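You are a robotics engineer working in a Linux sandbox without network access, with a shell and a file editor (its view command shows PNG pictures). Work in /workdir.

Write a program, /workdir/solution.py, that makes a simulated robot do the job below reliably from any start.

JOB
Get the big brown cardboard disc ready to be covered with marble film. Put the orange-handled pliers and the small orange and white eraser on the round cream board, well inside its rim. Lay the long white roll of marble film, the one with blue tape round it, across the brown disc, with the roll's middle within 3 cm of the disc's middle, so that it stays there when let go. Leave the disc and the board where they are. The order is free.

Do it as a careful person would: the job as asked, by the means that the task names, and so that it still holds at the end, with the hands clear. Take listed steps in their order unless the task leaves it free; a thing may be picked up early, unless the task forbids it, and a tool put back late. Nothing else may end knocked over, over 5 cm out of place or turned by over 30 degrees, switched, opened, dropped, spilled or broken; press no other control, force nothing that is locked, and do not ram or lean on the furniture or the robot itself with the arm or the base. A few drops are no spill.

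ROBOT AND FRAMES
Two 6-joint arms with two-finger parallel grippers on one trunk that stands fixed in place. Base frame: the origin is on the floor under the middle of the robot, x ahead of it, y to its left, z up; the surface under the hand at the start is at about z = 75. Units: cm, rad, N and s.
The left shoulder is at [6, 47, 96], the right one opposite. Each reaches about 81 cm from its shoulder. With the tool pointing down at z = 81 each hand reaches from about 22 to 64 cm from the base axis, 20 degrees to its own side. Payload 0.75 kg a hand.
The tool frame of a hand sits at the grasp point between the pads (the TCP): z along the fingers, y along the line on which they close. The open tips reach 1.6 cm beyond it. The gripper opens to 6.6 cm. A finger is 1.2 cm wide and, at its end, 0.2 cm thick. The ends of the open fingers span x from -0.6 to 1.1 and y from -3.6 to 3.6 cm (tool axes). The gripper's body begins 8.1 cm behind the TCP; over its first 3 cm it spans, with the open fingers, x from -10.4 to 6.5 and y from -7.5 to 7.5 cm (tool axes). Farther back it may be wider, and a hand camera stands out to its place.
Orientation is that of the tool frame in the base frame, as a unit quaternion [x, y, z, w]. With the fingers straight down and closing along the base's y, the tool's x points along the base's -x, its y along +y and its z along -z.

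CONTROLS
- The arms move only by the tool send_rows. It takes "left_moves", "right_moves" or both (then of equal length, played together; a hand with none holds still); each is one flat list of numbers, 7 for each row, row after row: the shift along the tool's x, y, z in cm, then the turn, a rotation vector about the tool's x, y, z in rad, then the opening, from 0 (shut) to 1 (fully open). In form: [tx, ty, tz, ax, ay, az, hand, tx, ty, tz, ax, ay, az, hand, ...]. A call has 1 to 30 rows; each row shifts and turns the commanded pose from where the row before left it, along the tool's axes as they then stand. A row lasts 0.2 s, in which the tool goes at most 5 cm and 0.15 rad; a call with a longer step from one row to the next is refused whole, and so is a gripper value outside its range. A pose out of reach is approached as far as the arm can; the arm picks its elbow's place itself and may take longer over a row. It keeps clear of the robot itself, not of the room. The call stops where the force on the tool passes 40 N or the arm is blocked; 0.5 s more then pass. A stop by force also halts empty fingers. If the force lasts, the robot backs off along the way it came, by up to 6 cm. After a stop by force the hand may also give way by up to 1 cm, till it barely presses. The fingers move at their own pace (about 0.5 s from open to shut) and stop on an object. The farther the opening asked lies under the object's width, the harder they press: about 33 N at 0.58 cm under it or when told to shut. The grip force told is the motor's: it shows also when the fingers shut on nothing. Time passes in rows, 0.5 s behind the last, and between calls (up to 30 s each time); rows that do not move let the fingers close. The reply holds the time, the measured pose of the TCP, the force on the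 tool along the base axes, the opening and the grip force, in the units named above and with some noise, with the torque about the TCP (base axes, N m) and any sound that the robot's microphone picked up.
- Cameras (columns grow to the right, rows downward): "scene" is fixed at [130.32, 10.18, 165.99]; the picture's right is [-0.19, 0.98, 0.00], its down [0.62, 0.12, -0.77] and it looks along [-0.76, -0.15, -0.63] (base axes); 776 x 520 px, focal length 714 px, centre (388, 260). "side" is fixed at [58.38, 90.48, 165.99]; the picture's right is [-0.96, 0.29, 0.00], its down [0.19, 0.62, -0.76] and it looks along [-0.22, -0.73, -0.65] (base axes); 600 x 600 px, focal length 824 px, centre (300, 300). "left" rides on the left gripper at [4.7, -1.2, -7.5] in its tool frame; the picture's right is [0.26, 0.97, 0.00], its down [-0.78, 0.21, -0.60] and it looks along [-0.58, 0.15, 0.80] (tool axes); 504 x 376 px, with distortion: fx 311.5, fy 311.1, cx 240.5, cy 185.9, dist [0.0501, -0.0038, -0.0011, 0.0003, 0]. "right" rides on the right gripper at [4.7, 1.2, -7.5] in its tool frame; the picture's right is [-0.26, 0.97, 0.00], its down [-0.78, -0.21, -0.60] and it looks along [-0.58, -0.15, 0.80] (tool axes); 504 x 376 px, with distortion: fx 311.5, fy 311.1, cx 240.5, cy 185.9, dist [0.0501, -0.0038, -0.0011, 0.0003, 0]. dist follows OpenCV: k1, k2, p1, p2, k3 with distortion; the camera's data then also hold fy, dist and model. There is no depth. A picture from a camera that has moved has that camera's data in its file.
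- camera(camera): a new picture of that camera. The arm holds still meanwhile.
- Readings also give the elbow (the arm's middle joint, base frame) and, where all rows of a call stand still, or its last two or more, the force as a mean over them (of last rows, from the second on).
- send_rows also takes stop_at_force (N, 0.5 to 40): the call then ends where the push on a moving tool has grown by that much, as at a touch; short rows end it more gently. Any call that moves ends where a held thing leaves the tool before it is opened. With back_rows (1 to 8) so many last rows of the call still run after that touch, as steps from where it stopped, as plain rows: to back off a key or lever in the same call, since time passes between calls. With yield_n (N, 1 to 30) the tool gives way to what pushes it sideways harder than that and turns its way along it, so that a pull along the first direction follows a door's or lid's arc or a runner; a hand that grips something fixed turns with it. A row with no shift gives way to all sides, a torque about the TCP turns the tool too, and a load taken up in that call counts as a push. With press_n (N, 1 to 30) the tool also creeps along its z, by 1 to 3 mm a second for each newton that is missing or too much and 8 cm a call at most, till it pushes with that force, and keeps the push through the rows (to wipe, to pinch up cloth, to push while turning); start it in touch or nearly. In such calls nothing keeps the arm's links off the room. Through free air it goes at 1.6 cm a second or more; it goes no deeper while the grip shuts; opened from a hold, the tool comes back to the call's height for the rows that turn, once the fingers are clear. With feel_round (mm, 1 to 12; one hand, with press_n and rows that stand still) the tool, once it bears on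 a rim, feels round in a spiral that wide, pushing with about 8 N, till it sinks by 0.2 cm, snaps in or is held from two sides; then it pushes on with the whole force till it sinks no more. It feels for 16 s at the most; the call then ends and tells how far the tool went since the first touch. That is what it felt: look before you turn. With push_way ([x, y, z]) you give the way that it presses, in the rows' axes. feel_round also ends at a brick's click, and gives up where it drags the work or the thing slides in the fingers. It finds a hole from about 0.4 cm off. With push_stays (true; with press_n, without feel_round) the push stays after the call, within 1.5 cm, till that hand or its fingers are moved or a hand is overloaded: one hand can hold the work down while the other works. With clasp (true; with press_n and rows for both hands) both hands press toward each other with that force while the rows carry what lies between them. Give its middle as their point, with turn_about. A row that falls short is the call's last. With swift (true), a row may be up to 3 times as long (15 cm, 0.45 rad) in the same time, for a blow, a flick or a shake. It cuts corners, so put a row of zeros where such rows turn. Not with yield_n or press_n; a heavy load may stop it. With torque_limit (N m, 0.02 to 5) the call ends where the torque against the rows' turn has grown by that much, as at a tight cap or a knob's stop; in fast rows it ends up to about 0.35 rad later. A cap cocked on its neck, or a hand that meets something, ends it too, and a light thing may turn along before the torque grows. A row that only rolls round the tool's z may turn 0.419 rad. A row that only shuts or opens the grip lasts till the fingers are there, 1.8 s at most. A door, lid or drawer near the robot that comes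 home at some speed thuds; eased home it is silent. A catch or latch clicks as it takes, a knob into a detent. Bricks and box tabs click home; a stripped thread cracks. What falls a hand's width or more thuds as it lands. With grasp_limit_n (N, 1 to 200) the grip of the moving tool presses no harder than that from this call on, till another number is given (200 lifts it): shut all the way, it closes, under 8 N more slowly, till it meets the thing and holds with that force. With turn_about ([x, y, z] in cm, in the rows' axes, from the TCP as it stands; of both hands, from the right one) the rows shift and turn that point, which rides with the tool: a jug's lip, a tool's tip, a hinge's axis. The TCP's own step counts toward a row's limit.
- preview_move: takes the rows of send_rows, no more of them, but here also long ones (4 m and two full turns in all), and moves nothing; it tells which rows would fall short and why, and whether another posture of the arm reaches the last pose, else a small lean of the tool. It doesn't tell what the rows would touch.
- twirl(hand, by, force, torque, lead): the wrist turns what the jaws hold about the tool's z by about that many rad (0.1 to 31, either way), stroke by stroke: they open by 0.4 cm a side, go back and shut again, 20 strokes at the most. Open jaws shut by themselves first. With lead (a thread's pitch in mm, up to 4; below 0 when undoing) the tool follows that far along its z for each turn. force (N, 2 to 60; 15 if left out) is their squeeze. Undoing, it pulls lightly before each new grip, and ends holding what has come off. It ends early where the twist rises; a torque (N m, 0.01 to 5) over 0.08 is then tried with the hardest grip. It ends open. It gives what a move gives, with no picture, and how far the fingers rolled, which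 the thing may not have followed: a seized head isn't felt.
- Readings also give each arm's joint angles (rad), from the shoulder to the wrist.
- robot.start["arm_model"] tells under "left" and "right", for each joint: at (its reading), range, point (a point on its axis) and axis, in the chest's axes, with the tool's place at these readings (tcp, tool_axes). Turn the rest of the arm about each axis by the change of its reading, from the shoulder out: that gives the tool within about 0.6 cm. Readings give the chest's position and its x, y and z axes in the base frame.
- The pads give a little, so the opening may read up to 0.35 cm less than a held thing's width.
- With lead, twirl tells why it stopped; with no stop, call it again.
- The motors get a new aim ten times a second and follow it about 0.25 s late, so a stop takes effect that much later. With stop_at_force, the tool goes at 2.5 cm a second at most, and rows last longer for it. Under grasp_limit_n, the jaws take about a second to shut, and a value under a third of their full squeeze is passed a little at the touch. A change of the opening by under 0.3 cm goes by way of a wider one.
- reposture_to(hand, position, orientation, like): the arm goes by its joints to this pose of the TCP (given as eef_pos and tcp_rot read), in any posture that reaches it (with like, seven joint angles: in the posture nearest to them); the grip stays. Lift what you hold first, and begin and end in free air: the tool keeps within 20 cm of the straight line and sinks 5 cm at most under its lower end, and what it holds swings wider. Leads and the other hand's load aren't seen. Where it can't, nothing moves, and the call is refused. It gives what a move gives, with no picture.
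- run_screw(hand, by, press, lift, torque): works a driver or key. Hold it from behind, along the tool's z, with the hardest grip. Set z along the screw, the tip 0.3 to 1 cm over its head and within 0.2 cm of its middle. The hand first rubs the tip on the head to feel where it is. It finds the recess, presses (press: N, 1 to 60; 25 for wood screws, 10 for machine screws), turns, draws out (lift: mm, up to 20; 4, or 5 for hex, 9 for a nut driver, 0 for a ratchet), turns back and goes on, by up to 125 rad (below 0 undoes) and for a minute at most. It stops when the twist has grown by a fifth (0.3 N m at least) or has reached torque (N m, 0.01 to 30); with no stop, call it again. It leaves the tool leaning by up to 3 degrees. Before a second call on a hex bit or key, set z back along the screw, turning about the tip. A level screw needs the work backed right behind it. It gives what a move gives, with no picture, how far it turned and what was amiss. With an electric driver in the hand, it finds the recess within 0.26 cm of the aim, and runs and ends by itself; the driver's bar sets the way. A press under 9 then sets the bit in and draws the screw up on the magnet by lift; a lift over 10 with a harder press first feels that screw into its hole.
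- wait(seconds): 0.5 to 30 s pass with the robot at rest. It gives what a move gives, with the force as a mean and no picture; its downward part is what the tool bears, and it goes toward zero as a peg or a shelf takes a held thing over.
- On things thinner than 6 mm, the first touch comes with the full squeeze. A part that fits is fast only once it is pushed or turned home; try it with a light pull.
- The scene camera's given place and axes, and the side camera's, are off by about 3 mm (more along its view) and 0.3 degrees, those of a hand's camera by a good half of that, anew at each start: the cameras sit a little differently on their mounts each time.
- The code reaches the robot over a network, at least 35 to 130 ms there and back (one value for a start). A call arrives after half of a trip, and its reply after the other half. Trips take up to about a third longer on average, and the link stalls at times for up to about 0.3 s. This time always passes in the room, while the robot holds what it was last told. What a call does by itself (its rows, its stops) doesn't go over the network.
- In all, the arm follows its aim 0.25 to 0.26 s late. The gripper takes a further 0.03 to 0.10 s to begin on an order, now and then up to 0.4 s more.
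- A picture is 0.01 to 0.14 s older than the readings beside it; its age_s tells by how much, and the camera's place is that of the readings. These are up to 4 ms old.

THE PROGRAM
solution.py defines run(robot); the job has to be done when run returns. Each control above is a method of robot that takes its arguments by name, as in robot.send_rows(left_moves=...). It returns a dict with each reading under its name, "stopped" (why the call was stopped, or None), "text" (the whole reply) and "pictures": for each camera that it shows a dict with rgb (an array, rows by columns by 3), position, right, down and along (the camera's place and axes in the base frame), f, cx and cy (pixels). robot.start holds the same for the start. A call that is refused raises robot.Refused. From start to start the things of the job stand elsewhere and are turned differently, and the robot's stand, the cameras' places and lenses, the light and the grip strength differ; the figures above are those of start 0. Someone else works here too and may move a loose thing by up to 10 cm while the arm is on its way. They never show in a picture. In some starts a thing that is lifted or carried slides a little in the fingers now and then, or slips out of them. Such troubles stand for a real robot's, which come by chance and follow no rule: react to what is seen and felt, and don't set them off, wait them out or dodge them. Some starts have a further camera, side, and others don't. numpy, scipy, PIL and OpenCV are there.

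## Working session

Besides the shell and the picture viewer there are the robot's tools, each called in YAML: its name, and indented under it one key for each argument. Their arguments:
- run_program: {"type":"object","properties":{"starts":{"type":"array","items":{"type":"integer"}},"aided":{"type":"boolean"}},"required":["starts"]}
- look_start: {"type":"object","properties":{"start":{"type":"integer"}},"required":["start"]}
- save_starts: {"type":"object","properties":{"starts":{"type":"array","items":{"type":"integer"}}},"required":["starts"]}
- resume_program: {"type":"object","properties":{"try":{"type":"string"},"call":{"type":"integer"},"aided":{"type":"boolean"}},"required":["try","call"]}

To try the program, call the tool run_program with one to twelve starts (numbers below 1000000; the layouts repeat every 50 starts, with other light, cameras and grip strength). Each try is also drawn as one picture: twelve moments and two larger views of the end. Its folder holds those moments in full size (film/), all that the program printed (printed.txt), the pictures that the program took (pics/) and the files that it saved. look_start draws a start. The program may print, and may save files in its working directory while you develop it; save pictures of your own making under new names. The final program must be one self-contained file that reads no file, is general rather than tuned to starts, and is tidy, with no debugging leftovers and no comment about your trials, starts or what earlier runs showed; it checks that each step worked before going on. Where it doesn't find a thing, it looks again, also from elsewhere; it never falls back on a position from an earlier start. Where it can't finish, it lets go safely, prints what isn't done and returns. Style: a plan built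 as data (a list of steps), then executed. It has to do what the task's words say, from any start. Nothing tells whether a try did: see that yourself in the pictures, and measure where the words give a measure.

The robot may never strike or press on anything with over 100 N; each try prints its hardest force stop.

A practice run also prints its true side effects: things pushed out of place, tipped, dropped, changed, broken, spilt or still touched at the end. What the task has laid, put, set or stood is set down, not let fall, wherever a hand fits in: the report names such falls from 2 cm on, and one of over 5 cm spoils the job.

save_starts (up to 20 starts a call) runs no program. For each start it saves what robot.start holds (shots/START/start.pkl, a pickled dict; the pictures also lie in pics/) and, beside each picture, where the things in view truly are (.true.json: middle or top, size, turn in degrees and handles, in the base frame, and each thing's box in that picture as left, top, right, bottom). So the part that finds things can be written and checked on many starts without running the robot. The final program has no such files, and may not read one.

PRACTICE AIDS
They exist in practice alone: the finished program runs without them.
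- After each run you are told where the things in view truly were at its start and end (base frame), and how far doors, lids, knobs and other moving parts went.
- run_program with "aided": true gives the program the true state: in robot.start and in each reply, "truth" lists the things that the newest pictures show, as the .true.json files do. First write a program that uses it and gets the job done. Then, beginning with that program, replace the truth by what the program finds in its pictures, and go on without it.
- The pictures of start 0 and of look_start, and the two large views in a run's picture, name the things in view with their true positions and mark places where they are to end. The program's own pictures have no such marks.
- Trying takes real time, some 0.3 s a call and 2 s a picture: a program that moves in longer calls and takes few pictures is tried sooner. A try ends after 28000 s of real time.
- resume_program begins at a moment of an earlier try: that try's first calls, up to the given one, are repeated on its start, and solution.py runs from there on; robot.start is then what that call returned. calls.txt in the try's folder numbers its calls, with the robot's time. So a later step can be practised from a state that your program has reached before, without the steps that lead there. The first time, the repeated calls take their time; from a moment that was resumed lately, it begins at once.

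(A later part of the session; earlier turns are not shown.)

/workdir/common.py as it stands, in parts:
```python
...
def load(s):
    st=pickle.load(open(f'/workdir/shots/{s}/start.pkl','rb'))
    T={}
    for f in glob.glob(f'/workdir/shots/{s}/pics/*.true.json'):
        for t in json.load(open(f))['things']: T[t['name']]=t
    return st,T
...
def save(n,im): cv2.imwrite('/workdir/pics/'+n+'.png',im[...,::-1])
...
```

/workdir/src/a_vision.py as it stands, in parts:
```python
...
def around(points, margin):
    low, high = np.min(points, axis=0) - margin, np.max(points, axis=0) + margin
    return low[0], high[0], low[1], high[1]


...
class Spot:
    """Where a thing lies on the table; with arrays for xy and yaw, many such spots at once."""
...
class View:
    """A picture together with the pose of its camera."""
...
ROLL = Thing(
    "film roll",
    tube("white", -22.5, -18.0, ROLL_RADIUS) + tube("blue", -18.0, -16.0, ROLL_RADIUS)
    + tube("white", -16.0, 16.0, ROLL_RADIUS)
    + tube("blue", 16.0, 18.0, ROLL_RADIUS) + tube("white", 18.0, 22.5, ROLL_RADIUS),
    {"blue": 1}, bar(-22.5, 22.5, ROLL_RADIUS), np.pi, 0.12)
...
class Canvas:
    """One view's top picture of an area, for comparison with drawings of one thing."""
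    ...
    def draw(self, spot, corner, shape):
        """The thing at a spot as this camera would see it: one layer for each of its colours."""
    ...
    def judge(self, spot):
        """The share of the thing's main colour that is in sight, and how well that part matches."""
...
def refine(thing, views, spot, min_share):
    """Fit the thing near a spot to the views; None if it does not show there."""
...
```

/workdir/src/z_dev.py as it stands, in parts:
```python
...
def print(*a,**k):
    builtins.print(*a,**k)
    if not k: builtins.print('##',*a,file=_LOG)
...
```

View /workdir/pics/tmp.png

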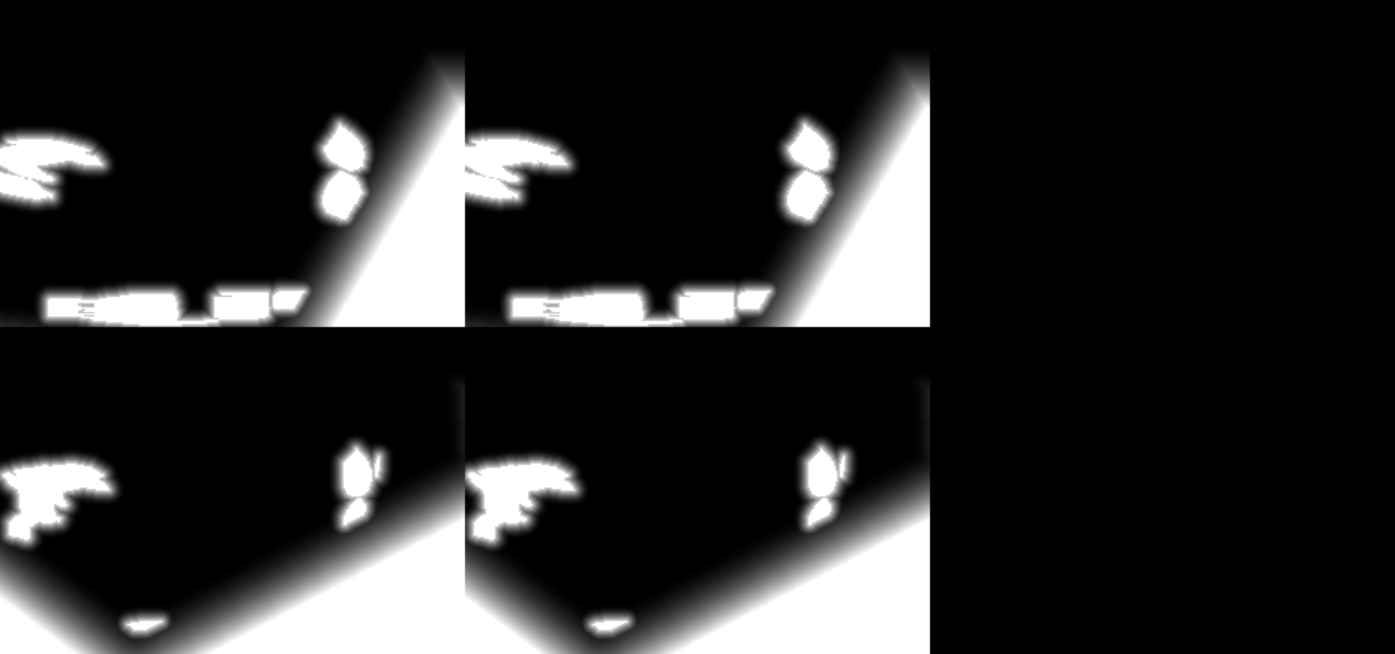

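run_program:
  starts: [64,65,66,67,70,71,73,75,76,78,80,81]

```text
start 64: the program ran to its end; ended at 384 s after 290 calls; force stops 0; side effects: none; picture: runs/012_start64/film.png
truly, at the start (base frame, cm): eraser middle [40.3, -10.5, 75.9], turned -90.0 degrees; cream board top [33.1, 15.8, 75.2], turned 91.0 degrees; pliers middle [35.1, -15.0, 76.0], turned -90.0 degrees; taped marble film roll middle [53.6, 4.0, 77.1], turned -90.0 degrees; brown cardboard disc top [36.0, -15.0, 75.3], turned -90.0 degrees; pliers handle middle [37.5, -12.9, 76.0], turned to -0.0 degrees (shut 0.0, open 22.0); cardboard disc middle [36.0, -15.0, 75.2], turned -90.0 degrees; cream board disc middle [33.2, 17.9, 75.1], turned 91.0 degrees; glue gun stand middle [54.3, -39.3, 76.6], turned to -0.0 degrees (shut 0.0, open 135.0); glue gun middle [58.1, -45.4, 77.8], turned 124.0 degrees; plain cardboard petal middle [50.4, 32.5, 75.1], turned -76.0 degrees; loaded glue stick middle [60.3, -48.7, 86.8], turned 124.0 degrees; mirror piece middle [47.0, 40.9, 75.5], turned -1.0 degrees; mirror piece middle [47.3, 43.0, 75.5], turned -7.0 degrees
truly, at the end (base frame, cm): eraser middle [27.4, 15.8, 75.7], turned -91.0 degrees; cream board top [33.1, 15.8, 75.2], turned 91.0 degrees; pliers middle [34.1, 17.3, 75.9], turned -91.0 degrees; taped marble film roll middle [36.3, -13.8, 77.4], turned -104.0 degrees; brown cardboard disc top [36.0, -15.1, 75.3], turned -90.0 degrees; cream board disc middle [33.1, 17.9, 75.1], turned 91.0 degrees; pliers handle middle [36.6, 19.3, 75.8], turned to 0.0 degrees (shut 0.0, open 22.0); cardboard disc middle [36.0, -15.1, 75.2], turned -90.0 degrees
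truly, parts that move: pliers handle turns from 0 (shut) to 22 (open) degrees: -0 at the start, -0 to -0 on the way, 0 at the end; glue gun stand turns from 0 (shut) to 135 (open) degrees: -0 at the start, -0 to -0 on the way, -0 at the end
pliers onto the cream board: right hand, from (36.2, -15.0) at 91 deg to (33.5, 3.0) at 91 deg
pliers onto the cream board: left hand, from (33.5, 2.7) at 93 deg to (36.2, 18.0) at 90 deg
eraser onto the cream board: right hand, from (40.5, -9.2) at 91 deg to (39.3, -5.2) at 131 deg
eraser onto the cream board: left hand, from (39.7, -4.3) at 131 deg to (28.7, 18.0) at 90 deg
film roll onto the brown disc: right hand, from (53.9, 4.2) at 90 deg to (56.2, -6.8) at 80 deg
film roll onto the brown disc: right hand, from (55.5, -6.5) at 81 deg to (36.2, -14.8) at 76 deg
All steps are done.

start 65: the program ran to its end; ended at 199 s after 144 calls; force stops 0; side effects: none; picture: runs/012_start65/film.png
truly, at the start (base frame, cm): eraser middle [35.3, -5.5, 75.9], turned -90.0 degrees; cream board top [27.3, 20.1, 75.2], turned 88.0 degrees; pliers middle [30.1, -10.0, 76.0], turned -90.0 degrees; taped marble film roll middle [53.6, -4.9, 77.1], turned -90.0 degrees; brown cardboard disc top [31.0, -10.0, 75.3], turned -90.0 degrees; pliers handle middle [32.5, -7.9, 76.0], turned to -0.0 degrees (shut 0.0, open 22.0); cream board disc middle [27.5, 22.2, 75.1], turned 88.0 degrees; cardboard disc middle [31.0, -10.0, 75.2], turned -90.0 degrees; glue gun stand middle [49.3, -34.3, 76.6], turned to -0.0 degrees (shut 0.0, open 135.0); plain cardboard petal middle [45.4, 37.5, 75.1], turned -76.0 degrees; glue gun switch middle [52.5, -42.8, 83.9], slid to -0.0 (shut 0.0, open 0.9); glue gun middle [53.1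, -40.4, 77.8], turned 124.0 degrees; loaded glue stick middle [55.3, -43.7, 86.8], turned 124.0 degrees; glue gun trigger middle [53.9, -41.6, 79.4], turned to -0.0 degrees (shut 0.0, open 16.0); mirror piece middle [42.0, 45.9, 75.5], turned -1.0 degrees; mirror piece middle [44.9, 46.2, 75.5], turned 34.0 degrees
truly, at the end (base frame, cm): eraser middle [23.8, 19.2, 75.7], turned -105.0 degrees; cream board top [27.3, 20.1, 75.2], turned 88.0 degrees; pliers middle [29.9, 22.7, 75.9], turned -75.0 degrees; taped marble film roll middle [32.2, -10.5, 77.4], turned -110.0 degrees; brown cardboard disc top [30.9, -9.9, 75.3], turned -90.0 degrees; cream board disc middle [27.5, 22.2, 75.1], turned 88.0 degrees; pliers handle middle [31.7, 25.3, 75.8], turned to 0.0 degrees (shut 0.0, open 22.0); cardboard disc middle [30.9, -9.9, 75.2], turned -90.0 degrees
truly, parts that move: pliers handle turns from 0 (shut) to 22 (open) degrees: -0 at the start, -0 to -0 on the way, 0 at the end; glue gun stand turns from 0 (shut) to 135 (open) degrees: -0 at the start, -0 to -0 on the way, -0 at the end; glue gun switch slides from 0 (shut) to 9 (open) mm: -0 at the start, -0 to -0 on the way, -0 at the end; glue gun trigger turns from 0 (shut) to 16 (open) degrees: -0 at the start, -0 to -0 on the way, -0 at the end
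pliers onto the cream board: left hand, from (31.8, -10.9) at 91 deg to (30.7, 22.1) at 105 deg
eraser onto the cream board: left hand, from (36.0, -5.2) at 88 deg to (24.4, 20.0) at 75 deg
film roll onto the brown disc: right hand, from (54.4, -5.5) at 90 deg to (31.9, -10.5) at 72 deg
All steps are done.

start 66: the program ran to its end; ended at 303 s after 222 calls; force stops 0; side effects: none; picture: runs/012_start66/film.png
truly, at the start (base frame, cm): eraser middle [40.3, -15.5, 75.9], turned -90.0 degrees; cream board top [34.0, 16.0, 75.2], turned -90.0 degrees; pliers middle [35.1, -20.0, 76.0], turned -90.0 degrees; taped marble film roll middle [61.1, -4.1, 77.1], turned -90.0 degrees; brown cardboard disc top [36.0, -20.0, 75.3], turned -90.0 degrees; cream board disc middle [33.9, 13.9, 75.1], turned -90.0 degrees; pliers handle middle [37.5, -17.9, 76.0], turned to -0.0 degrees (shut 0.0, open 22.0); cardboard disc middle [36.0, -20.0, 75.2], turned -90.0 degrees; plain cardboard petal middle [50.4, 27.5, 75.1], turned -76.0 degrees; mirror piece middle [47.0, 35.9, 75.5], turned -1.0 degrees; glue gun stand middle [54.3, -44.3, 76.6], turned to -0.0 degrees (shut 0.0, open 135.0); mirror piece middle [47.3, 38.0, 75.5], turned -7.0 degrees; mirror piece middle [45.6, 40.0, 75.5], turned -44.0 degrees; mirror piece middle [49.2, 39.3, 75.5], turned 46.0 degrees; glue gun switch middle [57.5, -52.8, 83.9], slid to -0.0 (shut 0.0, open 0.9); loaded glue stick middle [60.3, -53.7, 86.8], turned 124.0 degrees
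truly, at the end (base frame, cm): eraser middle [35.5, 9.9, 75.7], turned -120.0 degrees; cream board top [34.0, 16.0, 75.2], turned -90.0 degrees; pliers middle [28.6, 13.7, 75.9], turned -90.0 degrees; taped marble film roll middle [35.9, -19.6, 77.4], turned -119.0 degrees; brown cardboard disc top [35.9, -20.0, 75.3], turned -90.0 degrees; pliers handle middle [31.0, 15.7, 75.8], turned to 0.0 degrees (shut 0.0, open 22.0); cream board disc middle [33.9, 13.9, 75.1], turned -90.0 degrees; cardboard disc middle [35.9, -20.0, 75.2], turned -90.0 degrees
truly, parts that move: pliers handle turns from 0 (shut) to 22 (open) degrees: -0 at the start, -0 to -0 on the way, 0 at the end; glue gun stand turns from 0 (shut) to 135 (open) degrees: -0 at the start, -0 to -0 on the way, -0 at the end; glue gun switch slides from 0 (shut) to 9 (open) mm: -0 at the start, -0 to -0 on the way, -0 at the end; glue gun trigger turns from 0 (shut) to 16 (open) degrees: -0 at the start, -0 to -0 on the way, -0 at the end
pliers onto the cream board: right hand, from (36.0, -20.8) at 91 deg to (29.9, 12.6) at 90 deg
eraser onto the cream board: right hand, from (40.3, -14.7) at 91 deg to (36.6, 10.2) at 60 deg
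film roll onto the brown disc: right hand, from (61.4, -4.3) at 90 deg to (55.8, -10.2) at 90 deg
Looking again, because the right arm was stopped: stopped in row 5 (right hand): the held thing left the tool; the commanded pose is now the measured one.
film roll onto the brown disc: right hand, from (65.1, -5.8) at 89 deg to (53.8, -26.3) at 59 deg
film roll onto the brown disc: right hand, from (54.3, -26.3) at 60 deg to (35.9, -20.1) at 60 deg
All steps are done.

start 67: the program ran to its end; ended at 400 s after 285 calls; force stops 0; side effects: none; picture: runs/012_start67/film.png
truly, at the start (base frame, cm): eraser middle [35.3, -15.5, 75.9], turned -90.0 degrees; cream board top [31.0, 10.7, 75.2], turned 180.0 degrees; pliers middle [30.1, -20.0, 76.0], turned -90.0 degrees; taped marble film roll middle [59.1, -8.0, 77.1], turned -90.0 degrees; brown cardboard disc top [31.0, -20.0, 75.3], turned -90.0 degrees; pliers handle middle [32.5, -17.9, 76.0], turned to -0.0 degrees (shut 0.0, open 22.0); cardboard disc middle [31.0, -20.0, 75.2], turned -90.0 degrees; cream board disc middle [28.9, 10.8, 75.1], turned 180.0 degrees; glue gun stand middle [49.3, -44.3, 76.6], turned to -0.0 degrees (shut 0.0, open 135.0); loaded glue stick middle [55.3, -53.7, 86.8], turned 124.0 degrees; glue gun middle [53.1, -50.4, 77.8], turned 124.0 degrees; plain cardboard petal middle [45.4, 27.5, 75.1], turned -76.0 degrees; glue gun trigger middle [53.9, -51.6, 79.4], turned to -0.0 degrees (shut 0.0, open 16.0)
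truly, at the end (base frame, cm): eraser middle [33.3, 10.1, 75.7], turned -105.0 degrees; cream board top [31.0, 10.7, 75.2], turned 180.0 degrees; pliers middle [25.4, 9.0, 75.9], turned -82.0 degrees; taped marble film roll middle [30.2, -19.6, 77.4], turned -99.0 degrees; brown cardboard disc top [30.3, -19.6, 75.3], turned -91.0 degrees; pliers handle middle [27.5, 11.3, 75.8], turned to 0.0 degrees (shut 0.0, open 22.0); cardboard disc middle [30.3, -19.6, 75.2], turned -91.0 degrees; cream board disc middle [28.9, 10.8, 75.1], turned 180.0 degrees
truly, parts that move: pliers handle turns from 0 (shut) to 22 (open) degrees: -0 at the start, -0 to -0 on the way, 0 at the end; glue gun stand turns from 0 (shut) to 135 (open) degrees: -0 at the start, -0 to -0 on the way, -0 at the end; glue gun trigger turns from 0 (shut) to 16 (open) degrees: -0 at the start, -0 to -0 on the way, -0 at the end
pliers onto the cream board: right hand, from (30.2, -19.7) at 90 deg to (26.0, 9.3) at 105 deg
Looking again, because the right arm was stopped: stopped in row 9 (right hand): the held thing left the tool; the commanded pose is now the measured one.
pliers onto the cream board: right hand, from (30.1, -19.8) at 92 deg to (26.1, 9.3) at 105 deg
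eraser onto the cream board: right hand, from (34.6, -13.9) at 91 deg to (33.6, 11.3) at 75 deg
film roll onto the brown disc: right hand, from (58.8, -7.6) at 89 deg to (50.8, -13.1) at 79 deg
film roll onto the brown disc: right hand, from (51.1, -12.6) at 80 deg to (30.6, -19.2) at 76 deg
Looking again, because the right arm was stopped: stopped in row 13 (right hand): the held thing left the tool; the commanded pose is now the measured one.
film roll onto the brown disc: right hand, from (42.6, -14.3) at 80 deg to (29.7, -19.2) at 76 deg
Looking again, because the right arm was stopped: stopped in row 9 (right hand): the held thing left the tool; the commanded pose is now the measured one.
film roll onto the brown disc: right hand, from (37.0, -16.0) at 78 deg to (29.9, -19.1) at 80 deg
All steps are done.

start 70: the program ran to its end; ended at 258 s after 187 calls; force stops 0; side effects: none; picture: runs/012_start70/film.png
truly, at the start (base frame, cm): eraser middle [40.3, -10.5, 75.9], turned -90.0 degrees; cream board top [30.5, 19.8, 75.2], turned -80.0 degrees; pliers middle [35.1, -15.0, 76.0], turned -90.0 degrees; taped marble film roll middle [60.0, -9.3, 77.1], turned -90.0 degrees; brown cardboard disc top [36.0, -15.0, 75.3], turned -90.0 degrees; cream board disc middle [30.9, 17.7, 75.1], turned -80.0 degrees; pliers handle middle [37.5, -12.9, 76.0], turned to -0.0 degrees (shut 0.0, open 22.0); cardboard disc middle [36.0, -15.0, 75.2], turned -90.0 degrees; plain cardboard petal middle [50.4, 32.5, 75.1], turned -76.0 degrees; mirror piece middle [49.9, 41.2, 75.5], turned 34.0 degrees; glue gun stand middle [54.3, -39.3, 76.6], turned to -0.0 degrees (shut 0.0, open 135.0); mirror piece middle [52.2, 40.9, 75.5], turned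 29.0 degrees; mirror piece middle [45.6, 45.0, 75.5], turned -44.0 degrees; mirror piece middle [49.2, 44.3, 75.5], turned 46.0 degrees; mirror piece middle [52.1, 43.0, 75.5], turned 82.0 degrees
truly, at the end (base frame, cm): eraser middle [28.0, 13.1, 75.7], turned -104.0 degrees; cream board top [30.6, 19.7, 75.2], turned -80.0 degrees; pliers middle [32.8, 18.0, 75.9], turned -88.0 degrees; taped marble film roll middle [36.7, -15.1, 77.4], turned -109.0 degrees; brown cardboard disc top [36.1, -14.8, 75.3], turned -90.0 degrees; cream board disc middle [30.9, 17.7, 75.1], turned -80.0 degrees; pliers handle middle [35.2, 20.1, 75.8], turned to 0.0 degrees (shut 0.0, open 22.0); cardboard disc middle [36.1, -14.8, 75.2], turned -90.0 degrees
truly, parts that move: pliers handle turns from 0 (shut) to 22 (open) degrees: -0 at the start, -0 to -0 on the way, 0 at the end; glue gun stand turns from 0 (shut) to 135 (open) degrees: -0 at the start, -0 to -0 on the way, -0 at the end; glue gun trigger turns from 0 (shut) to 16 (open) degrees: -0 at the start, -0 to -0 on the way, -0 at the end
pliers onto the cream board: right hand, from (35.7, -16.2) at 91 deg to (34.9, 3.8) at 91 deg
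pliers onto the cream board: left hand, from (35.6, 3.2) at 92 deg to (33.8, 17.2) at 90 deg
eraser onto the cream board: right hand, from (40.1, -10.2) at 93 deg to (27.2, 14.3) at 75 deg
film roll onto the brown disc: right hand, from (59.9, -10.1) at 90 deg to (36.0, -15.5) at 72 deg
All steps are done.

start 71: the program ran to its end; ended at 387 s after 287 calls; force stops 0; side effects: none; picture: runs/012_start71/film.png
truly, at the start (base frame, cm): eraser middle [40.3, -10.5, 75.9], turned -90.0 degrees; cream board top [34.0, 21.0, 75.2], turned -90.0 degrees; pliers middle [35.1, -15.0, 76.0], turned -90.0 degrees; taped marble film roll middle [59.8, -5.0, 77.1], turned -90.0 degrees; brown cardboard disc top [36.0, -15.0, 75.3], turned -90.0 degrees; pliers handle middle [37.5, -12.9, 76.0], turned to -0.0 degrees (shut 0.0, open 22.0); cardboard disc middle [36.0, -15.0, 75.2], turned -90.0 degrees; cream board disc middle [33.9, 18.9, 75.1], turned -90.0 degrees; plain cardboard petal middle [50.4, 32.5, 75.1], turned -76.0 degrees; mirror piece middle [47.0, 40.9, 75.5], turned -1.0 degrees; glue gun stand middle [54.3, -39.3, 76.6], turned to -0.0 degrees (shut 0.0, open 135.0); mirror piece middle [47.3, 43.0, 75.5], turned -7.0 degrees; mirror piece middle [52.2, 40.9, 75.5], turned 29.0 degrees; mirror piece middle [45.6, 45.0, 75.5], turned -44.0 degrees; mirror piece middle [49.2, 44.3, 75.5], turned 46.0 degrees; mirror piece middle [52.1, 43.0, 75.5], turned 82.0 degrees
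truly, at the end (base frame, cm): eraser middle [29.8, 17.7, 75.7], turned -91.0 degrees; cream board top [34.0, 21.0, 75.2], turned -90.0 degrees; pliers middle [36.0, 18.7, 75.9], turned -91.0 degrees; taped marble film roll middle [36.6, -14.3, 77.4], turned -110.0 degrees; brown cardboard disc top [36.1, -14.9, 75.3], turned -90.0 degrees; cream board disc middle [34.0, 18.9, 75.1], turned -90.0 degrees; cardboard disc middle [36.1, -14.8, 75.2], turned -90.0 degrees; pliers handle middle [38.5, 20.7, 75.8], turned to 0.0 degrees (shut 0.0, open 22.0)
truly, parts that move: pliers handle turns from 0 (shut) to 22 (open) degrees: -0 at the start, -0 to -0 on the way, 0 at the end; glue gun stand turns from 0 (shut) to 135 (open) degrees: -0 at the start, -0 to -0 on the way, -0 at the end; glue gun switch slides from 0 (shut) to 9 (open) mm: -0 at the start, -0 to -0 on the way, -0 at the end; glue gun trigger turns from 0 (shut) to 16 (open) degrees: -0 at the start, -0 to -0 on the way, -0 at the end
pliers onto the cream board: right hand, from (36.2, -15.9) at 91 deg to (34.1, 2.1) at 91 deg
pliers onto the cream board: left hand, from (34.6, 1.3) at 92 deg to (36.9, 18.5) at 90 deg
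eraser onto the cream board: right hand, from (40.5, -10.0) at 91 deg to (32.1, 8.0) at 91 deg
eraser onto the cream board: left hand, from (32.0, 7.5) at 92 deg to (30.2, 18.4) at 90 deg
film roll onto the brown disc: right hand, from (60.1, -5.4) at 90 deg to (54.4, -5.3) at 90 deg
film roll onto the brown disc: right hand, from (54.9, -5.4) at 90 deg to (36.2, -15.4) at 72 deg
All steps are done.

start 73: the program ran to its end; ended at 325 s after 226 calls; force stops 0; side effects: none; picture: runs/012_start73/film.png
truly, at the start (base frame, cm): eraser middle [40.3, -10.5, 75.9], turned -90.0 degrees; cream board top [34.3, 17.4, 75.2], turned -89.0 degrees; pliers middle [35.1, -15.0, 76.0], turned -90.0 degrees; taped marble film roll middle [62.4, 5.4, 77.1], turned -90.0 degrees; brown cardboard disc top [36.0, -15.0, 75.3], turned -90.0 degrees; pliers handle middle [37.5, -12.9, 76.0], turned to -0.0 degrees (shut 0.0, open 22.0); cardboard disc middle [36.0, -15.0, 75.2], turned -90.0 degrees; cream board disc middle [34.2, 15.3, 75.1], turned -89.0 degrees; glue gun stand middle [54.3, -39.3, 76.6], turned to -0.0 degrees (shut 0.0, open 135.0); glue gun middle [58.1, -45.4, 77.8], turned 124.0 degrees; plain cardboard petal middle [50.4, 32.5, 75.1], turned -76.0 degrees; loaded glue stick middle [60.3, -48.7, 86.8], turned 124.0 degrees; glue gun trigger middle [58.9, -46.6, 79.4], turned to -0.0 degrees (shut 0.0, open 16.0); mirror piece middle [47.0, 40.9, 75.5], turned -1.0 degrees; mirror piece middle [49.9, 41.2, 75.5], turned 34.0 degrees; mirror piece middle [47.3, 43.0, 75.5], turned -7.0 degrees
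truly, at the end (base frame, cm): eraser middle [36.6, 10.5, 75.7], turned -107.0 degrees; cream board top [34.3, 17.4, 75.2], turned -89.0 degrees; pliers middle [29.0, 14.7, 75.9], turned -95.0 degrees; taped marble film roll middle [36.8, -14.3, 77.4], turned -115.0 degrees; brown cardboard disc top [35.9, -14.9, 75.3], turned -91.0 degrees; pliers handle middle [31.6, 16.5, 75.8], turned to 0.0 degrees (shut 0.0, open 22.0); cream board disc middle [34.2, 15.3, 75.1], turned -89.0 degrees; cardboard disc middle [35.9, -14.9, 75.2], turned -91.0 degrees
truly, parts that move: pliers handle turns from 0 (shut) to 22 (open) degrees: -0 at the start, -0 to -0 on the way, 0 at the end; glue gun stand turns from 0 (shut) to 135 (open) degrees: -0 at the start, -0 to -0 on the way, -0 at the end; glue gun trigger turns from 0 (shut) to 16 (open) degrees: -0 at the start, -0 to -0 on the way, -0 at the end
pliers onto the cream board: right hand, from (36.7, -14.9) at 91 deg to (30.8, 14.4) at 90 deg
Looking again, because the right arm was stopped: stopped in row 13 (right hand): the held thing left the tool; the commanded pose is now the measured one.
pliers onto the cream board: right hand, from (35.9, -10.6) at 88 deg to (30.8, 14.5) at 90 deg
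eraser onto the cream board: right hand, from (40.9, -8.9) at 91 deg to (37.5, 12.0) at 75 deg
film roll onto the brown disc: right hand, from (63.1, 5.7) at 90 deg to (54.8, -20.4) at 60 deg
film roll onto the brown disc: right hand, from (54.2, -19.2) at 62 deg to (36.8, -14.4) at 64 deg
All steps are done.

start 75: the program ran to its end; ended at 190 s after 138 calls; force stops 0; side effects: none; picture: runs/012_start75/film.png
truly, at the start (base frame, cm): eraser middle [40.3, -15.5, 75.9], turned -90.0 degrees; cream board top [34.0, 16.0, 75.2], turned -90.0 degrees; pliers middle [35.1, -20.0, 76.0], turned -90.0 degrees; taped marble film roll middle [58.0, -7.0, 77.1], turned -90.0 degrees; brown cardboard disc top [36.0, -20.0, 75.3], turned -90.0 degrees; pliers handle middle [37.5, -17.9, 76.0], turned to -0.0 degrees (shut 0.0, open 22.0); cardboard disc middle [36.0, -20.0, 75.2], turned -90.0 degrees; cream board disc middle [33.9, 13.9, 75.1], turned -90.0 degrees; glue gun stand middle [54.3, -44.3, 76.6], turned to -0.0 degrees (shut 0.0, open 135.0); glue gun middle [58.1, -50.4, 77.8], turned 124.0 degrees; loaded glue stick middle [60.3, -53.7, 86.8], turned 124.0 degrees; glue gun trigger middle [58.9, -51.6, 79.4], turned to -0.0 degrees (shut 0.0, open 16.0); plain cardboard petal middle [50.4, 27.5, 75.1], turned -76.0 degrees
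truly, at the end (base frame, cm): eraser middle [36.3, 9.3, 75.7], turned -105.0 degrees; cream board top [34.0, 16.0, 75.2], turned -90.0 degrees; pliers middle [29.2, 13.1, 75.9], turned -89.0 degrees; taped marble film roll middle [36.5, -19.6, 77.4], turned -120.0 degrees; brown cardboard disc top [35.9, -19.8, 75.3], turned -90.0 degrees; pliers handle middle [31.5, 15.2, 75.8], turned to 0.0 degrees (shut 0.0, open 22.0); cream board disc middle [33.9, 13.9, 75.1], turned -90.0 degrees; cardboard disc middle [35.9, -19.7, 75.2], turned -90.0 degrees
truly, parts that move: pliers handle turns from 0 (shut) to 22 (open) degrees: -0 at the start, -0 to -0 on the way, 0 at the end; glue gun stand turns from 0 (shut) to 135 (open) degrees: -0 at the start, -0 to -0 on the way, -0 at the end; glue gun trigger turns from 0 (shut) to 16 (open) degrees: -0 at the start, -0 to -0 on the way, -0 at the end
pliers onto the cream board: right hand, from (35.7, -21.0) at 90 deg to (29.6, 12.4) at 90 deg
eraser onto the cream board: right hand, from (39.9, -15.0) at 87 deg to (36.3, 10.0) at 75 deg
film roll onto the brown disc: right hand, from (57.7, -7.5) at 90 deg to (35.5, -20.1) at 60 deg
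All steps are done.

start 76: the program ran to its end; ended at 289 s after 196 calls; force stops 0; side effects: none; picture: runs/012_start76/film.png
truly, at the start (base frame, cm): eraser middle [40.3, -15.5, 75.9], turned -90.0 degrees; cream board top [26.3, 12.8, 75.2], turned 0.0 degrees; pliers middle [35.1, -20.0, 76.0], turned -90.0 degrees; taped marble film roll middle [59.5, -3.0, 77.1], turned -90.0 degrees; brown cardboard disc top [36.0, -20.0, 75.3], turned -90.0 degrees; pliers handle middle [37.5, -17.9, 76.0], turned to -0.0 degrees (shut 0.0, open 22.0); cardboard disc middle [36.0, -20.0, 75.2], turned -90.0 degrees; cream board disc middle [28.4, 12.7, 75.1], turned 0.0 degrees; glue gun stand middle [54.3, -44.3, 76.6], turned to -0.0 degrees (shut 0.0, open 135.0); plain cardboard petal middle [50.4, 27.5, 75.1], turned -76.0 degrees; glue gun switch middle [57.5, -52.8, 83.9], slid to -0.0 (shut 0.0, open 0.9); glue gun middle [58.1, -50.4, 77.8], turned 124.0 degrees; mirror piece middle [47.0, 35.9, 75.5], turned -1.0 degrees; loaded glue stick middle [60.3, -53.7, 86.8], turned 124.0 degrees; glue gun trigger middle [58.9, -51.6, 79.4], turned to -0.0 degrees (shut 0.0, open 16.0); mirror piece middle [49.9, 36.2, 75.5], turned 34.0 degrees
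truly, at the end (base frame, cm): eraser middle [24.0, 9.7, 75.7], turned -75.0 degrees; cream board top [26.3, 12.8, 75.2], turned 0.0 degrees; pliers middle [30.7, 11.1, 75.9], turned -121.0 degrees; taped marble film roll middle [35.7, -19.8, 77.4], turned -88.0 degrees; brown cardboard disc top [36.1, -19.9, 75.3], turned -90.0 degrees; cream board disc middle [28.4, 12.8, 75.1], turned 0.0 degrees; pliers handle middle [33.8, 11.6, 75.8], turned to 0.0 degrees (shut 0.0, open 22.0); cardboard disc middle [36.1, -19.8, 75.2], turned -90.0 degrees
truly, parts that move: pliers handle turns from 0 (shut) to 22 (open) degrees: -0 at the start, -0 to -0 on the way, 0 at the end; glue gun stand turns from 0 (shut) to 135 (open) degrees: -0 at the start, -0 to -0 on the way, -0 at the end; glue gun switch slides from 0 (shut) to 9 (open) mm: -0 at the start, -0 to -0 on the way, -0 at the end; glue gun trigger turns from 0 (shut) to 16 (open) degrees: -0 at the start, -0 to -0 on the way, -0 at the end
pliers onto the cream board: right hand, from (35.3, -19.6) at 91 deg to (30.2, 11.5) at 60 deg
eraser onto the cream board: right hand, from (39.6, -13.7) at 89 deg to (23.0, 12.2) at 105 deg
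film roll onto the brown disc: right hand, from (59.0, -2.2) at 90 deg to (55.3, -13.2) at 80 deg
Looking again, because the film roll is no longer where it was seen.
film roll onto the brown disc: right hand, from (59.0, -2.2) at 90 deg to (55.3, -11.1) at 90 deg
film roll onto the brown disc: right hand, from (55.7, -10.5) at 91 deg to (35.2, -19.1) at 92 deg
All steps are done.

start 78: the program ran to its end; ended at 318 s after 234 calls; force stops 0; side effects: none; picture: runs/012_start78/film.png
truly, at the start (base frame, cm): eraser middle [35.3, -15.5, 75.9], turned -90.0 degrees; cream board top [26.0, 14.4, 75.2], turned -85.0 degrees; pliers middle [30.1, -20.0, 76.0], turned -90.0 degrees; taped marble film roll middle [55.8, -0.7, 77.1], turned -90.0 degrees; brown cardboard disc top [31.0, -20.0, 75.3], turned -90.0 degrees; pliers handle middle [32.5, -17.9, 76.0], turned to -0.0 degrees (shut 0.0, open 22.0); cardboard disc middle [31.0, -20.0, 75.2], turned -90.0 degrees; cream board disc middle [26.2, 12.3, 75.1], turned -85.0 degrees; plain cardboard petal middle [45.4, 27.5, 75.1], turned -76.0 degrees; mirror piece middle [42.0, 35.9, 75.5], turned -1.0 degrees; mirror piece middle [44.9, 36.2, 75.5], turned 34.0 degrees; mirror piece middle [47.2, 35.9, 75.5], turned 29.0 degrees; mirror piece middle [42.3, 38.0, 75.5], turned -7.0 degrees; mirror piece middle [40.6, 40.0, 75.5], turned -44.0 degrees; mirror piece middle [44.2, 39.3, 75.5], turned 46.0 degrees; mirror piece middle [47.1, 38.0, 75.5], turned 82.0 degrees
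truly, at the end (base frame, cm): eraser middle [23.6, 15.2, 75.7], turned -136.0 degrees; cream board top [26.0, 14.4, 75.2], turned -85.0 degrees; pliers middle [29.0, 10.2, 75.9], turned -120.0 degrees; taped marble film roll middle [31.7, -19.2, 77.4], turned -101.0 degrees; brown cardboard disc top [31.1, -19.8, 75.3], turned -90.0 degrees; cream board disc middle [26.2, 12.3, 75.1], turned -85.0 degrees; cardboard disc middle [31.1, -19.7, 75.2], turned -90.0 degrees; pliers handle middle [32.1, 10.7, 75.8], turned to 0.0 degrees (shut 0.0, open 22.0)
truly, parts that move: pliers handle turns from 0 (shut) to 22 (open) degrees: -0 at the start, -0 to -0 on the way, 0 at the end; glue gun stand turns from 0 (shut) to 135 (open) degrees: -0 at the start, -0 to -0 on the way, -0 at the end; glue gun trigger turns from 0 (shut) to 16 (open) degrees: -0 at the start, -0 to -0 on the way, -0 at the end
pliers onto the cream board: right hand, from (30.3, -20.2) at 91 deg to (28.8, 10.0) at 60 deg
eraser onto the cream board: right hand, from (34.7, -14.3) at 91 deg to (39.4, -2.3) at 91 deg
eraser onto the cream board: left hand, from (39.2, -2.4) at 91 deg to (24.2, 16.1) at 45 deg
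film roll onto the brown disc: right hand, from (55.3, -0.7) at 90 deg to (50.7, -9.5) at 90 deg
film roll onto the brown disc: right hand, from (51.0, -9.3) at 89 deg to (30.5, -19.5) at 80 deg
All steps are done.

start 80: the program ran to its end; ended at 195 s after 140 calls; force stops 0; side effects: none; picture: runs/012_start80/film.png
truly, at the start (base frame, cm): eraser middle [45.3, -15.5, 75.9], turned -90.0 degrees; cream board top [37.4, 13.2, 75.2], turned -89.0 degrees; pliers middle [40.1, -20.0, 76.0], turned -90.0 degrees; taped marble film roll middle [58.5, -9.6, 77.1], turned -90.0 degrees; brown cardboard disc top [41.0, -20.0, 75.3], turned -90.0 degrees; pliers handle middle [42.5, -17.9, 76.0], turned to -0.0 degrees (shut 0.0, open 22.0); cardboard disc middle [41.0, -20.0, 75.2], turned -90.0 degrees; cream board disc middle [37.3, 11.1, 75.1], turned -89.0 degrees; plain cardboard petal middle [55.4, 27.5, 75.1], turned -76.0 degrees; glue gun stand middle [59.3, -44.3, 76.6], turned to -0.0 degrees (shut 0.0, open 135.0); mirror piece middle [54.9, 36.2, 75.5], turned 34.0 degrees; mirror piece middle [50.6, 40.0, 75.5], turned -44.0 degrees
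truly, at the end (base frame, cm): eraser middle [40.6, 7.1, 75.7], turned -106.0 degrees; cream board top [37.4, 13.2, 75.2], turned -89.0 degrees; pliers middle [32.9, 9.9, 75.9], turned -93.0 degrees; taped marble film roll middle [41.7, -19.3, 77.4], turned -103.0 degrees; brown cardboard disc top [41.1, -19.8, 75.3], turned -90.0 degrees; pliers handle middle [35.4, 11.9, 75.8], turned to 0.0 degrees (shut 0.0, open 22.0); cream board disc middle [37.4, 11.1, 75.1], turned -89.0 degrees; cardboard disc middle [41.1, -19.8, 75.2], turned -90.0 degrees
truly, parts that move: pliers handle turns from 0 (shut) to 22 (open) degrees: -0 at the start, -0 to -0 on the way, 0 at the end; glue gun stand turns from 0 (shut) to 135 (open) degrees: -0 at the start, -0 to -0 on the way, -0 at the end; glue gun switch slides from 0 (shut) to 9 (open) mm: -0 at the start, -0 to -0 on the way, -0 at the end; glue gun trigger turns from 0 (shut) to 16 (open) degrees: -0 at the start, -0 to -0 on the way, -0 at the end
pliers onto the cream board: right hand, from (41.3, -20.0) at 90 deg to (34.2, 10.2) at 90 deg
eraser onto the cream board: right hand, from (45.6, -14.0) at 91 deg to (41.2, 8.6) at 75 deg
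film roll onto the brown disc: right hand, from (58.7, -9.2) at 90 deg to (41.5, -19.4) at 76 deg
All steps are done.

start 81: the program ran to its end; ended at 205 s after 149 calls; force stops 0; side effects: none; picture: runs/012_start81/film.png
truly, at the start (base frame, cm): eraser middle [40.3, -5.5, 75.9], turned -90.0 degrees; cream board top [35.6, 25.6, 75.3], turned 179.0 degrees; pliers middle [35.1, -10.0, 76.0], turned -90.0 degrees; taped marble film roll middle [53.9, -3.0, 77.1], turned -90.0 degrees; brown cardboard disc top [36.0, -10.0, 75.3], turned -90.0 degrees; plain cardboard petal middle [50.4, 37.5, 75.1], turned -76.0 degrees; cream board disc middle [33.5, 25.7, 75.2], turned 179.0 degrees; mirror piece middle [47.0, 45.9, 75.5], turned -1.0 degrees; pliers handle middle [37.5, -7.9, 76.0], turned to -0.0 degrees (shut 0.0, open 22.0); mirror piece middle [49.9, 46.2, 75.5], turned 34.0 degrees; cardboard disc middle [36.0, -10.0, 75.2], turned -90.0 degrees; mirror piece middle [52.2, 45.9, 75.5], turned 29.0 degrees; mirror piece middle [47.3, 48.0, 75.5], turned -7.0 degrees; mirror piece middle [52.1, 48.0, 75.5], turned 82.0 degrees; mirror piece middle [49.2, 49.3, 75.5], turned 46.0 degrees; mirror piece middle [45.6, 50.0, 75.5], turned -44.0 degrees
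truly, at the end (base frame, cm): eraser middle [38.1, 24.0, 75.9], turned -91.0 degrees; cream board top [35.6, 25.6, 75.3], turned 179.0 degrees; pliers middle [30.3, 25.8, 76.0], turned -92.0 degrees; taped marble film roll middle [36.8, -10.0, 77.4], turned -98.0 degrees; brown cardboard disc top [35.9, -10.0, 75.3], turned -90.0 degrees; pliers handle middle [32.8, 27.8, 76.0], turned to 0.0 degrees (shut 0.0, open 22.0); cream board disc middle [33.6, 25.6, 75.2], turned 179.0 degrees; cardboard disc middle [35.9, -10.0, 75.2], turned -90.0 degrees
truly, parts that move: pliers handle turns from 0 (shut) to 22 (open) degrees: -0 at the start, -0 to -0 on the way, 0 at the end; glue gun stand turns from 0 (shut) to 135 (open) degrees: -0 at the start, -0 to -0 on the way, -0 at the end; glue gun trigger turns from 0 (shut) to 16 (open) degrees: -0 at the start, -0 to -0 on the way, -0 at the end; glue gun switch slides from 0 (shut) to 9 (open) mm: -0 at the start, -0 to -0 on the way, -0 at the end
pliers onto the cream board: left hand, from (36.4, -10.2) at 92 deg to (31.4, 25.5) at 90 deg
eraser onto the cream board: left hand, from (40.5, -4.5) at 90 deg to (38.2, 25.5) at 90 deg
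film roll onto the brown disc: right hand, from (54.0, -2.9) at 91 deg to (36.2, -9.9) at 84 deg
All steps are done.
```

```bash
cd /workdir && grep -n -B14 "no longer" runs/012_start76/log.txt; for d in runs/012_*; do echo $d $(grep -c "NO FIX" $d/log.txt) $(grep "touch" $d/log.txt | awk '{printf "%s ",$2}'); done; grep -h "recheck film" runs/012_*/log.txt | awk '{print $NF}' | sort | uniq -c | head -20; grep -h "^survey" runs/012_*/log.txt | grep -o "film ro[^|]*" | awk '{print $NF}' | sort | uniq -c | head
```

```text
84-    m r t120.5 [22.88 11.99 77.58] err [-0.05 -0.09 -0.12] [-0.2  0.1  0. ] F [ 2.2  7.2 -4. ] gap 2.1
85-  gap 3.5 -> 3.5 0.0 F [ 1.3  6.1 -2.6]
86-    m r t125.5 [22.7  11.74 80.49] err [ 0.07 -0.23 -0.81] [-1.1  0.1  0.1] F [ 0.4 -1.9 -8.7] gap 3.5
87-    m r t127.5 [23.32  9.82 89.19] err [-0.13 -0.01  0.13] [ 0.2 -0.   0.3] F [-1.2 -0.4 -7.7] gap 3.5
88-survey pliers (30.6, 11.1) at 61 deg m0.94 | eraser (22.8, 11.6) at 102 deg m0.97 | film ro (59.0, -2.2) at 90 deg m0.84 | brown d (35.3, -19.2) at -1 deg m0.88 | cream b (27.4, 13.5) at 1 deg m0.90
89-plan right along -13 flip 0 lean 29 bank -8 lift 2.7 (59.0, -2.2) at 90 deg (57.2, -7.7) at 85 deg (55.3, -13.2) at 80 deg
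90-## film roll onto the brown disc: right hand, from (59.0, -2.2) at 90 deg to (55.3, -13.2) at 80 deg
91-  gap 6.6 -> 6.58 0.0 F [2.7 7.4 0. ]
92-  look [-0.43  0.82  2.02] [-0.64  0.53 -0.21]
93-    m r t145.0 [ 57.96 -19.34  84.96] err [ 0.12 -0.1   0.03] [ 0.1  0.1 -0.5] F [-16.8  -6.5   2.7] gap 6.58
94-  look [-0.54  0.6   1.99] [-0.61  0.57 -0.12]
95-  recheck film roll (58.9, -2.2) at 90 deg [-0.14 -0.02] -0.1 m0.60
96-    m r t148.2 [ 58.89 -15.    82.66] err [-0.14  0.08 -0.06] [ 0.1 -0.2  0.3] F [-21.2  -9.1   1.9] gap 6.58
97-    m r t149.3 [ 58.89 -15.    81.82] err [ 0.04  0.1  -0.02] [0.1 0.2 0. ] F [-19.5  -7.4   4.1] gap 6.58
98:## Looking again, because the film roll is no longer where it was seen.
runs/012_start64 0 0.31 -0.15 -0.12 -0.11 -0.28 0.24 0.12 -0.2 0.28 0.04 0.3 -0.11
runs/012_start65 0 0.09 -0.11 -0.02 -0.1 0.07 0.5
runs/012_start66 0 0.18 -0.5 0.06 -0.66 0.16 -0.06 -0.1 -0.04 0.0
runs/012_start67 0 0.34 0.19 -0.07 0.05 -0.12 0.02 -0.07 0.1 0.13 -0.1 -0.14
runs/012_start70 0 0.08 0.2 -0.09 0.1 0.07 0.41 0.05 0.36
runs/012_start71 1 0.11 0.17 0.22 -0.13 0.08 0.2 -0.01 -0.04 0.01 0.34 0.14 0.16
runs/012_start73 0 0.38 -0.07 0.15 -0.04 -0.02 0.23 -0.6 -0.47 0.37
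runs/012_start75 0 0.33 0.87 0.18 0.24 0.22 -0.4
runs/012_start76 0 0.31 0.54 0.2 0.3 0.22 0.06 0.22 0.01
runs/012_start78 0 -0.06 0.04 -0.02 -0.07 0.24 0.14 -0.15 0.23 -0.02 0.19
runs/012_start80 0 0.15 -0.16 -0.03 0.75 0.02 0.02
runs/012_start81 0 0.37 0.12 -0.01 0.3 -0.23 0.38
      1 m0.60
      1 m0.61
      1 m0.62
      1 m0.63
      1 m0.65
      2 m0.66
      1 m0.68
      2 m0.69
      2 m0.70
      1 m0.71
      2 m0.72
      2 m0.73
      3 m0.74
      1 m0.75
      2 m0.76
      3 m0.77
      3 m0.78
      2 m0.79
      5 m0.80
      4 m0.81
      4 m0.78
      2 m0.79
      4 m0.80
      3 m0.81
      2 m0.82
      3 m0.83
     13 m0.84
      8 m0.85
      7 m0.86
      8 m0.87
```

View /workdir/runs/012_start66/film.png

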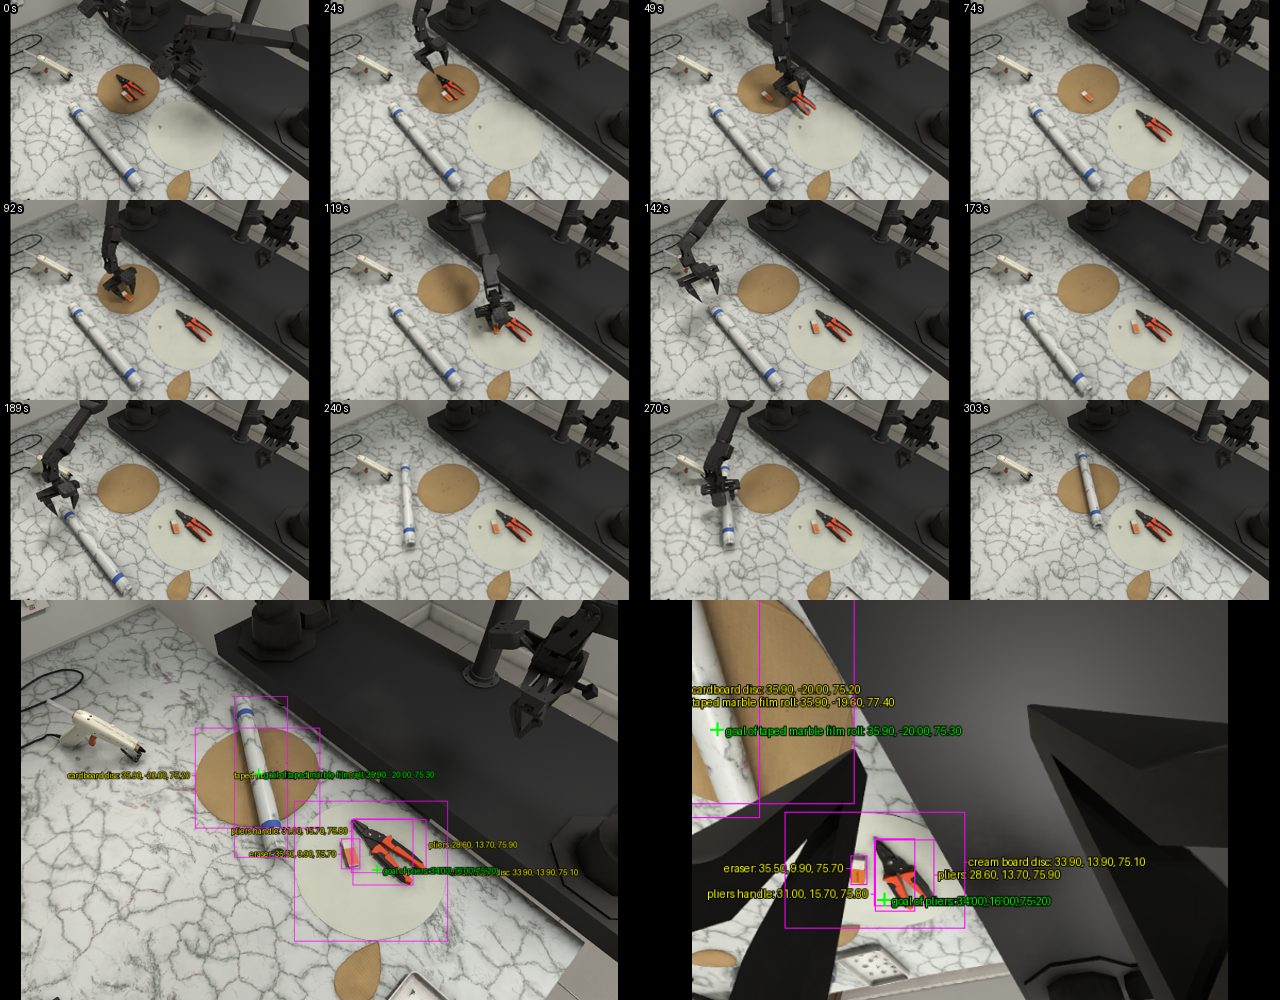

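```bash
cd /workdir && ls runs/012_start76/pics | grep png | tr '\n' ' '; grep -n camera runs/012_start76/calls.txt | tr '\n' ';'
```

```text
000_left.png 000_right.png 000_scene.png 000_side.png 004_scene.png 008_right.png 013_right.png 017_right.png 056_scene.png 060_right.png 062_right.png 066_right.png 104_scene.png 108_right.png 110_right.png 111_scene.png 114_right.png 115_scene.png 120_scene.png 124_right.png 126_right.png 127_scene.png 130_right.png 131_scene.png 173_scene.png 176_right.png 181_right.png 182_scene.png 185_right.png 186_scene.png 225_scene.png 227_scene.png 3:3 9.2 s camera;6:6 21.6 s camera;10:10 26.0 s camera;13:13 29.8 s camera;45:45 72.7 s camera;48:48 80.3 s camera;50:50 82.9 s camera;53:53 86.9 s camera;84:84 130.7 s camera;87:87 142.6 s camera;89:89 145.2 s camera;90:90 145.9 s camera;93:93 149.4 s camera;94:94 149.6 s camera;98:98 157.8 s camera;101:101 168.1 s camera;103:103 170.5 s camera;104:104 171.3 s camera;107:107 174.5 s camera;108:108 174.7 s camera;146:146 219.5 s camera;149:149 228.8 s camera;153:153 232.9 s camera;154:154 233.8 s camera;157:157 237.3 s camera;158:158 237.5 s camera;194:194 283.2 s camera;196:196 289.3 s camera;
```

```bash
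cd /workdir && cat > t_rc.py <<'E'
import json,sys
exec(''.join(open('src/'+f).read() for f in ('a_vision.py',)))
from PIL import Image
d='runs/012_start76/pics/'
def pic(n):
    p=json.load(open(d+n+'.json')); p['rgb']=np.array(Image.open(d+n+'.png').convert('RGB')); return p
fing=View(pic('000_right')).black
out=[]
for hn,sn,tcp in (('110_right','111_scene',(57.96,-19.34,84.96)),('114_right','115_scene',(58.9,-14.9,81.8))):
    v=View(pic(hn),fing); s=View(pic(sn))
    R=Rotation.from_rotvec(np.radians([-0.54,0.6,1.99])); sh=np.array([-0.61,0.57,-0.12]); t=np.array(tcp)-sh
    v.axes=R.as_matrix()@v.axes; v.position=t+R.apply(v.position-t)+sh
    sp=Spot(np.array([58.9,-2.2]),np.pi/2)
    MIN_MATCH=0
    f=refine(ROLL,[v,s],sp,0); print(f,f.match)
    row=[]
    for w in (v,s):
        c=Canvas(w,ROLL,around([sp.xy],ROLL.radius+5),ROLL.step); print(c.judge(f))
        L=c.draw(f,c.area[::2],c.seen.shape)['blue']
        im=np.uint8(np.dstack([L,c.maps['blue'],0.3*c.unblocked])*255)
        row+= [cv2.resize(w.lens['rgb'],(500,376)),cv2.resize(im,(376,376))]
    out.append(np.hstack(row))
Image.fromarray(np.vstack(out)).save('pics/tmp.png')
E
python t_rc.py
```

```text
(58.9, -2.2) at 90 deg 0.5990498065948486
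(np.float32(0.8792453), np.float32(0.47967297))
(np.float32(0.7121824), np.float32(0.74643075))
(58.7, -1.9) at 90 deg 0.43517959117889404
(np.float32(0.4826087), np.float32(0.0702881))
(np.float32(0.5046028), np.float32(0.7841674))
```

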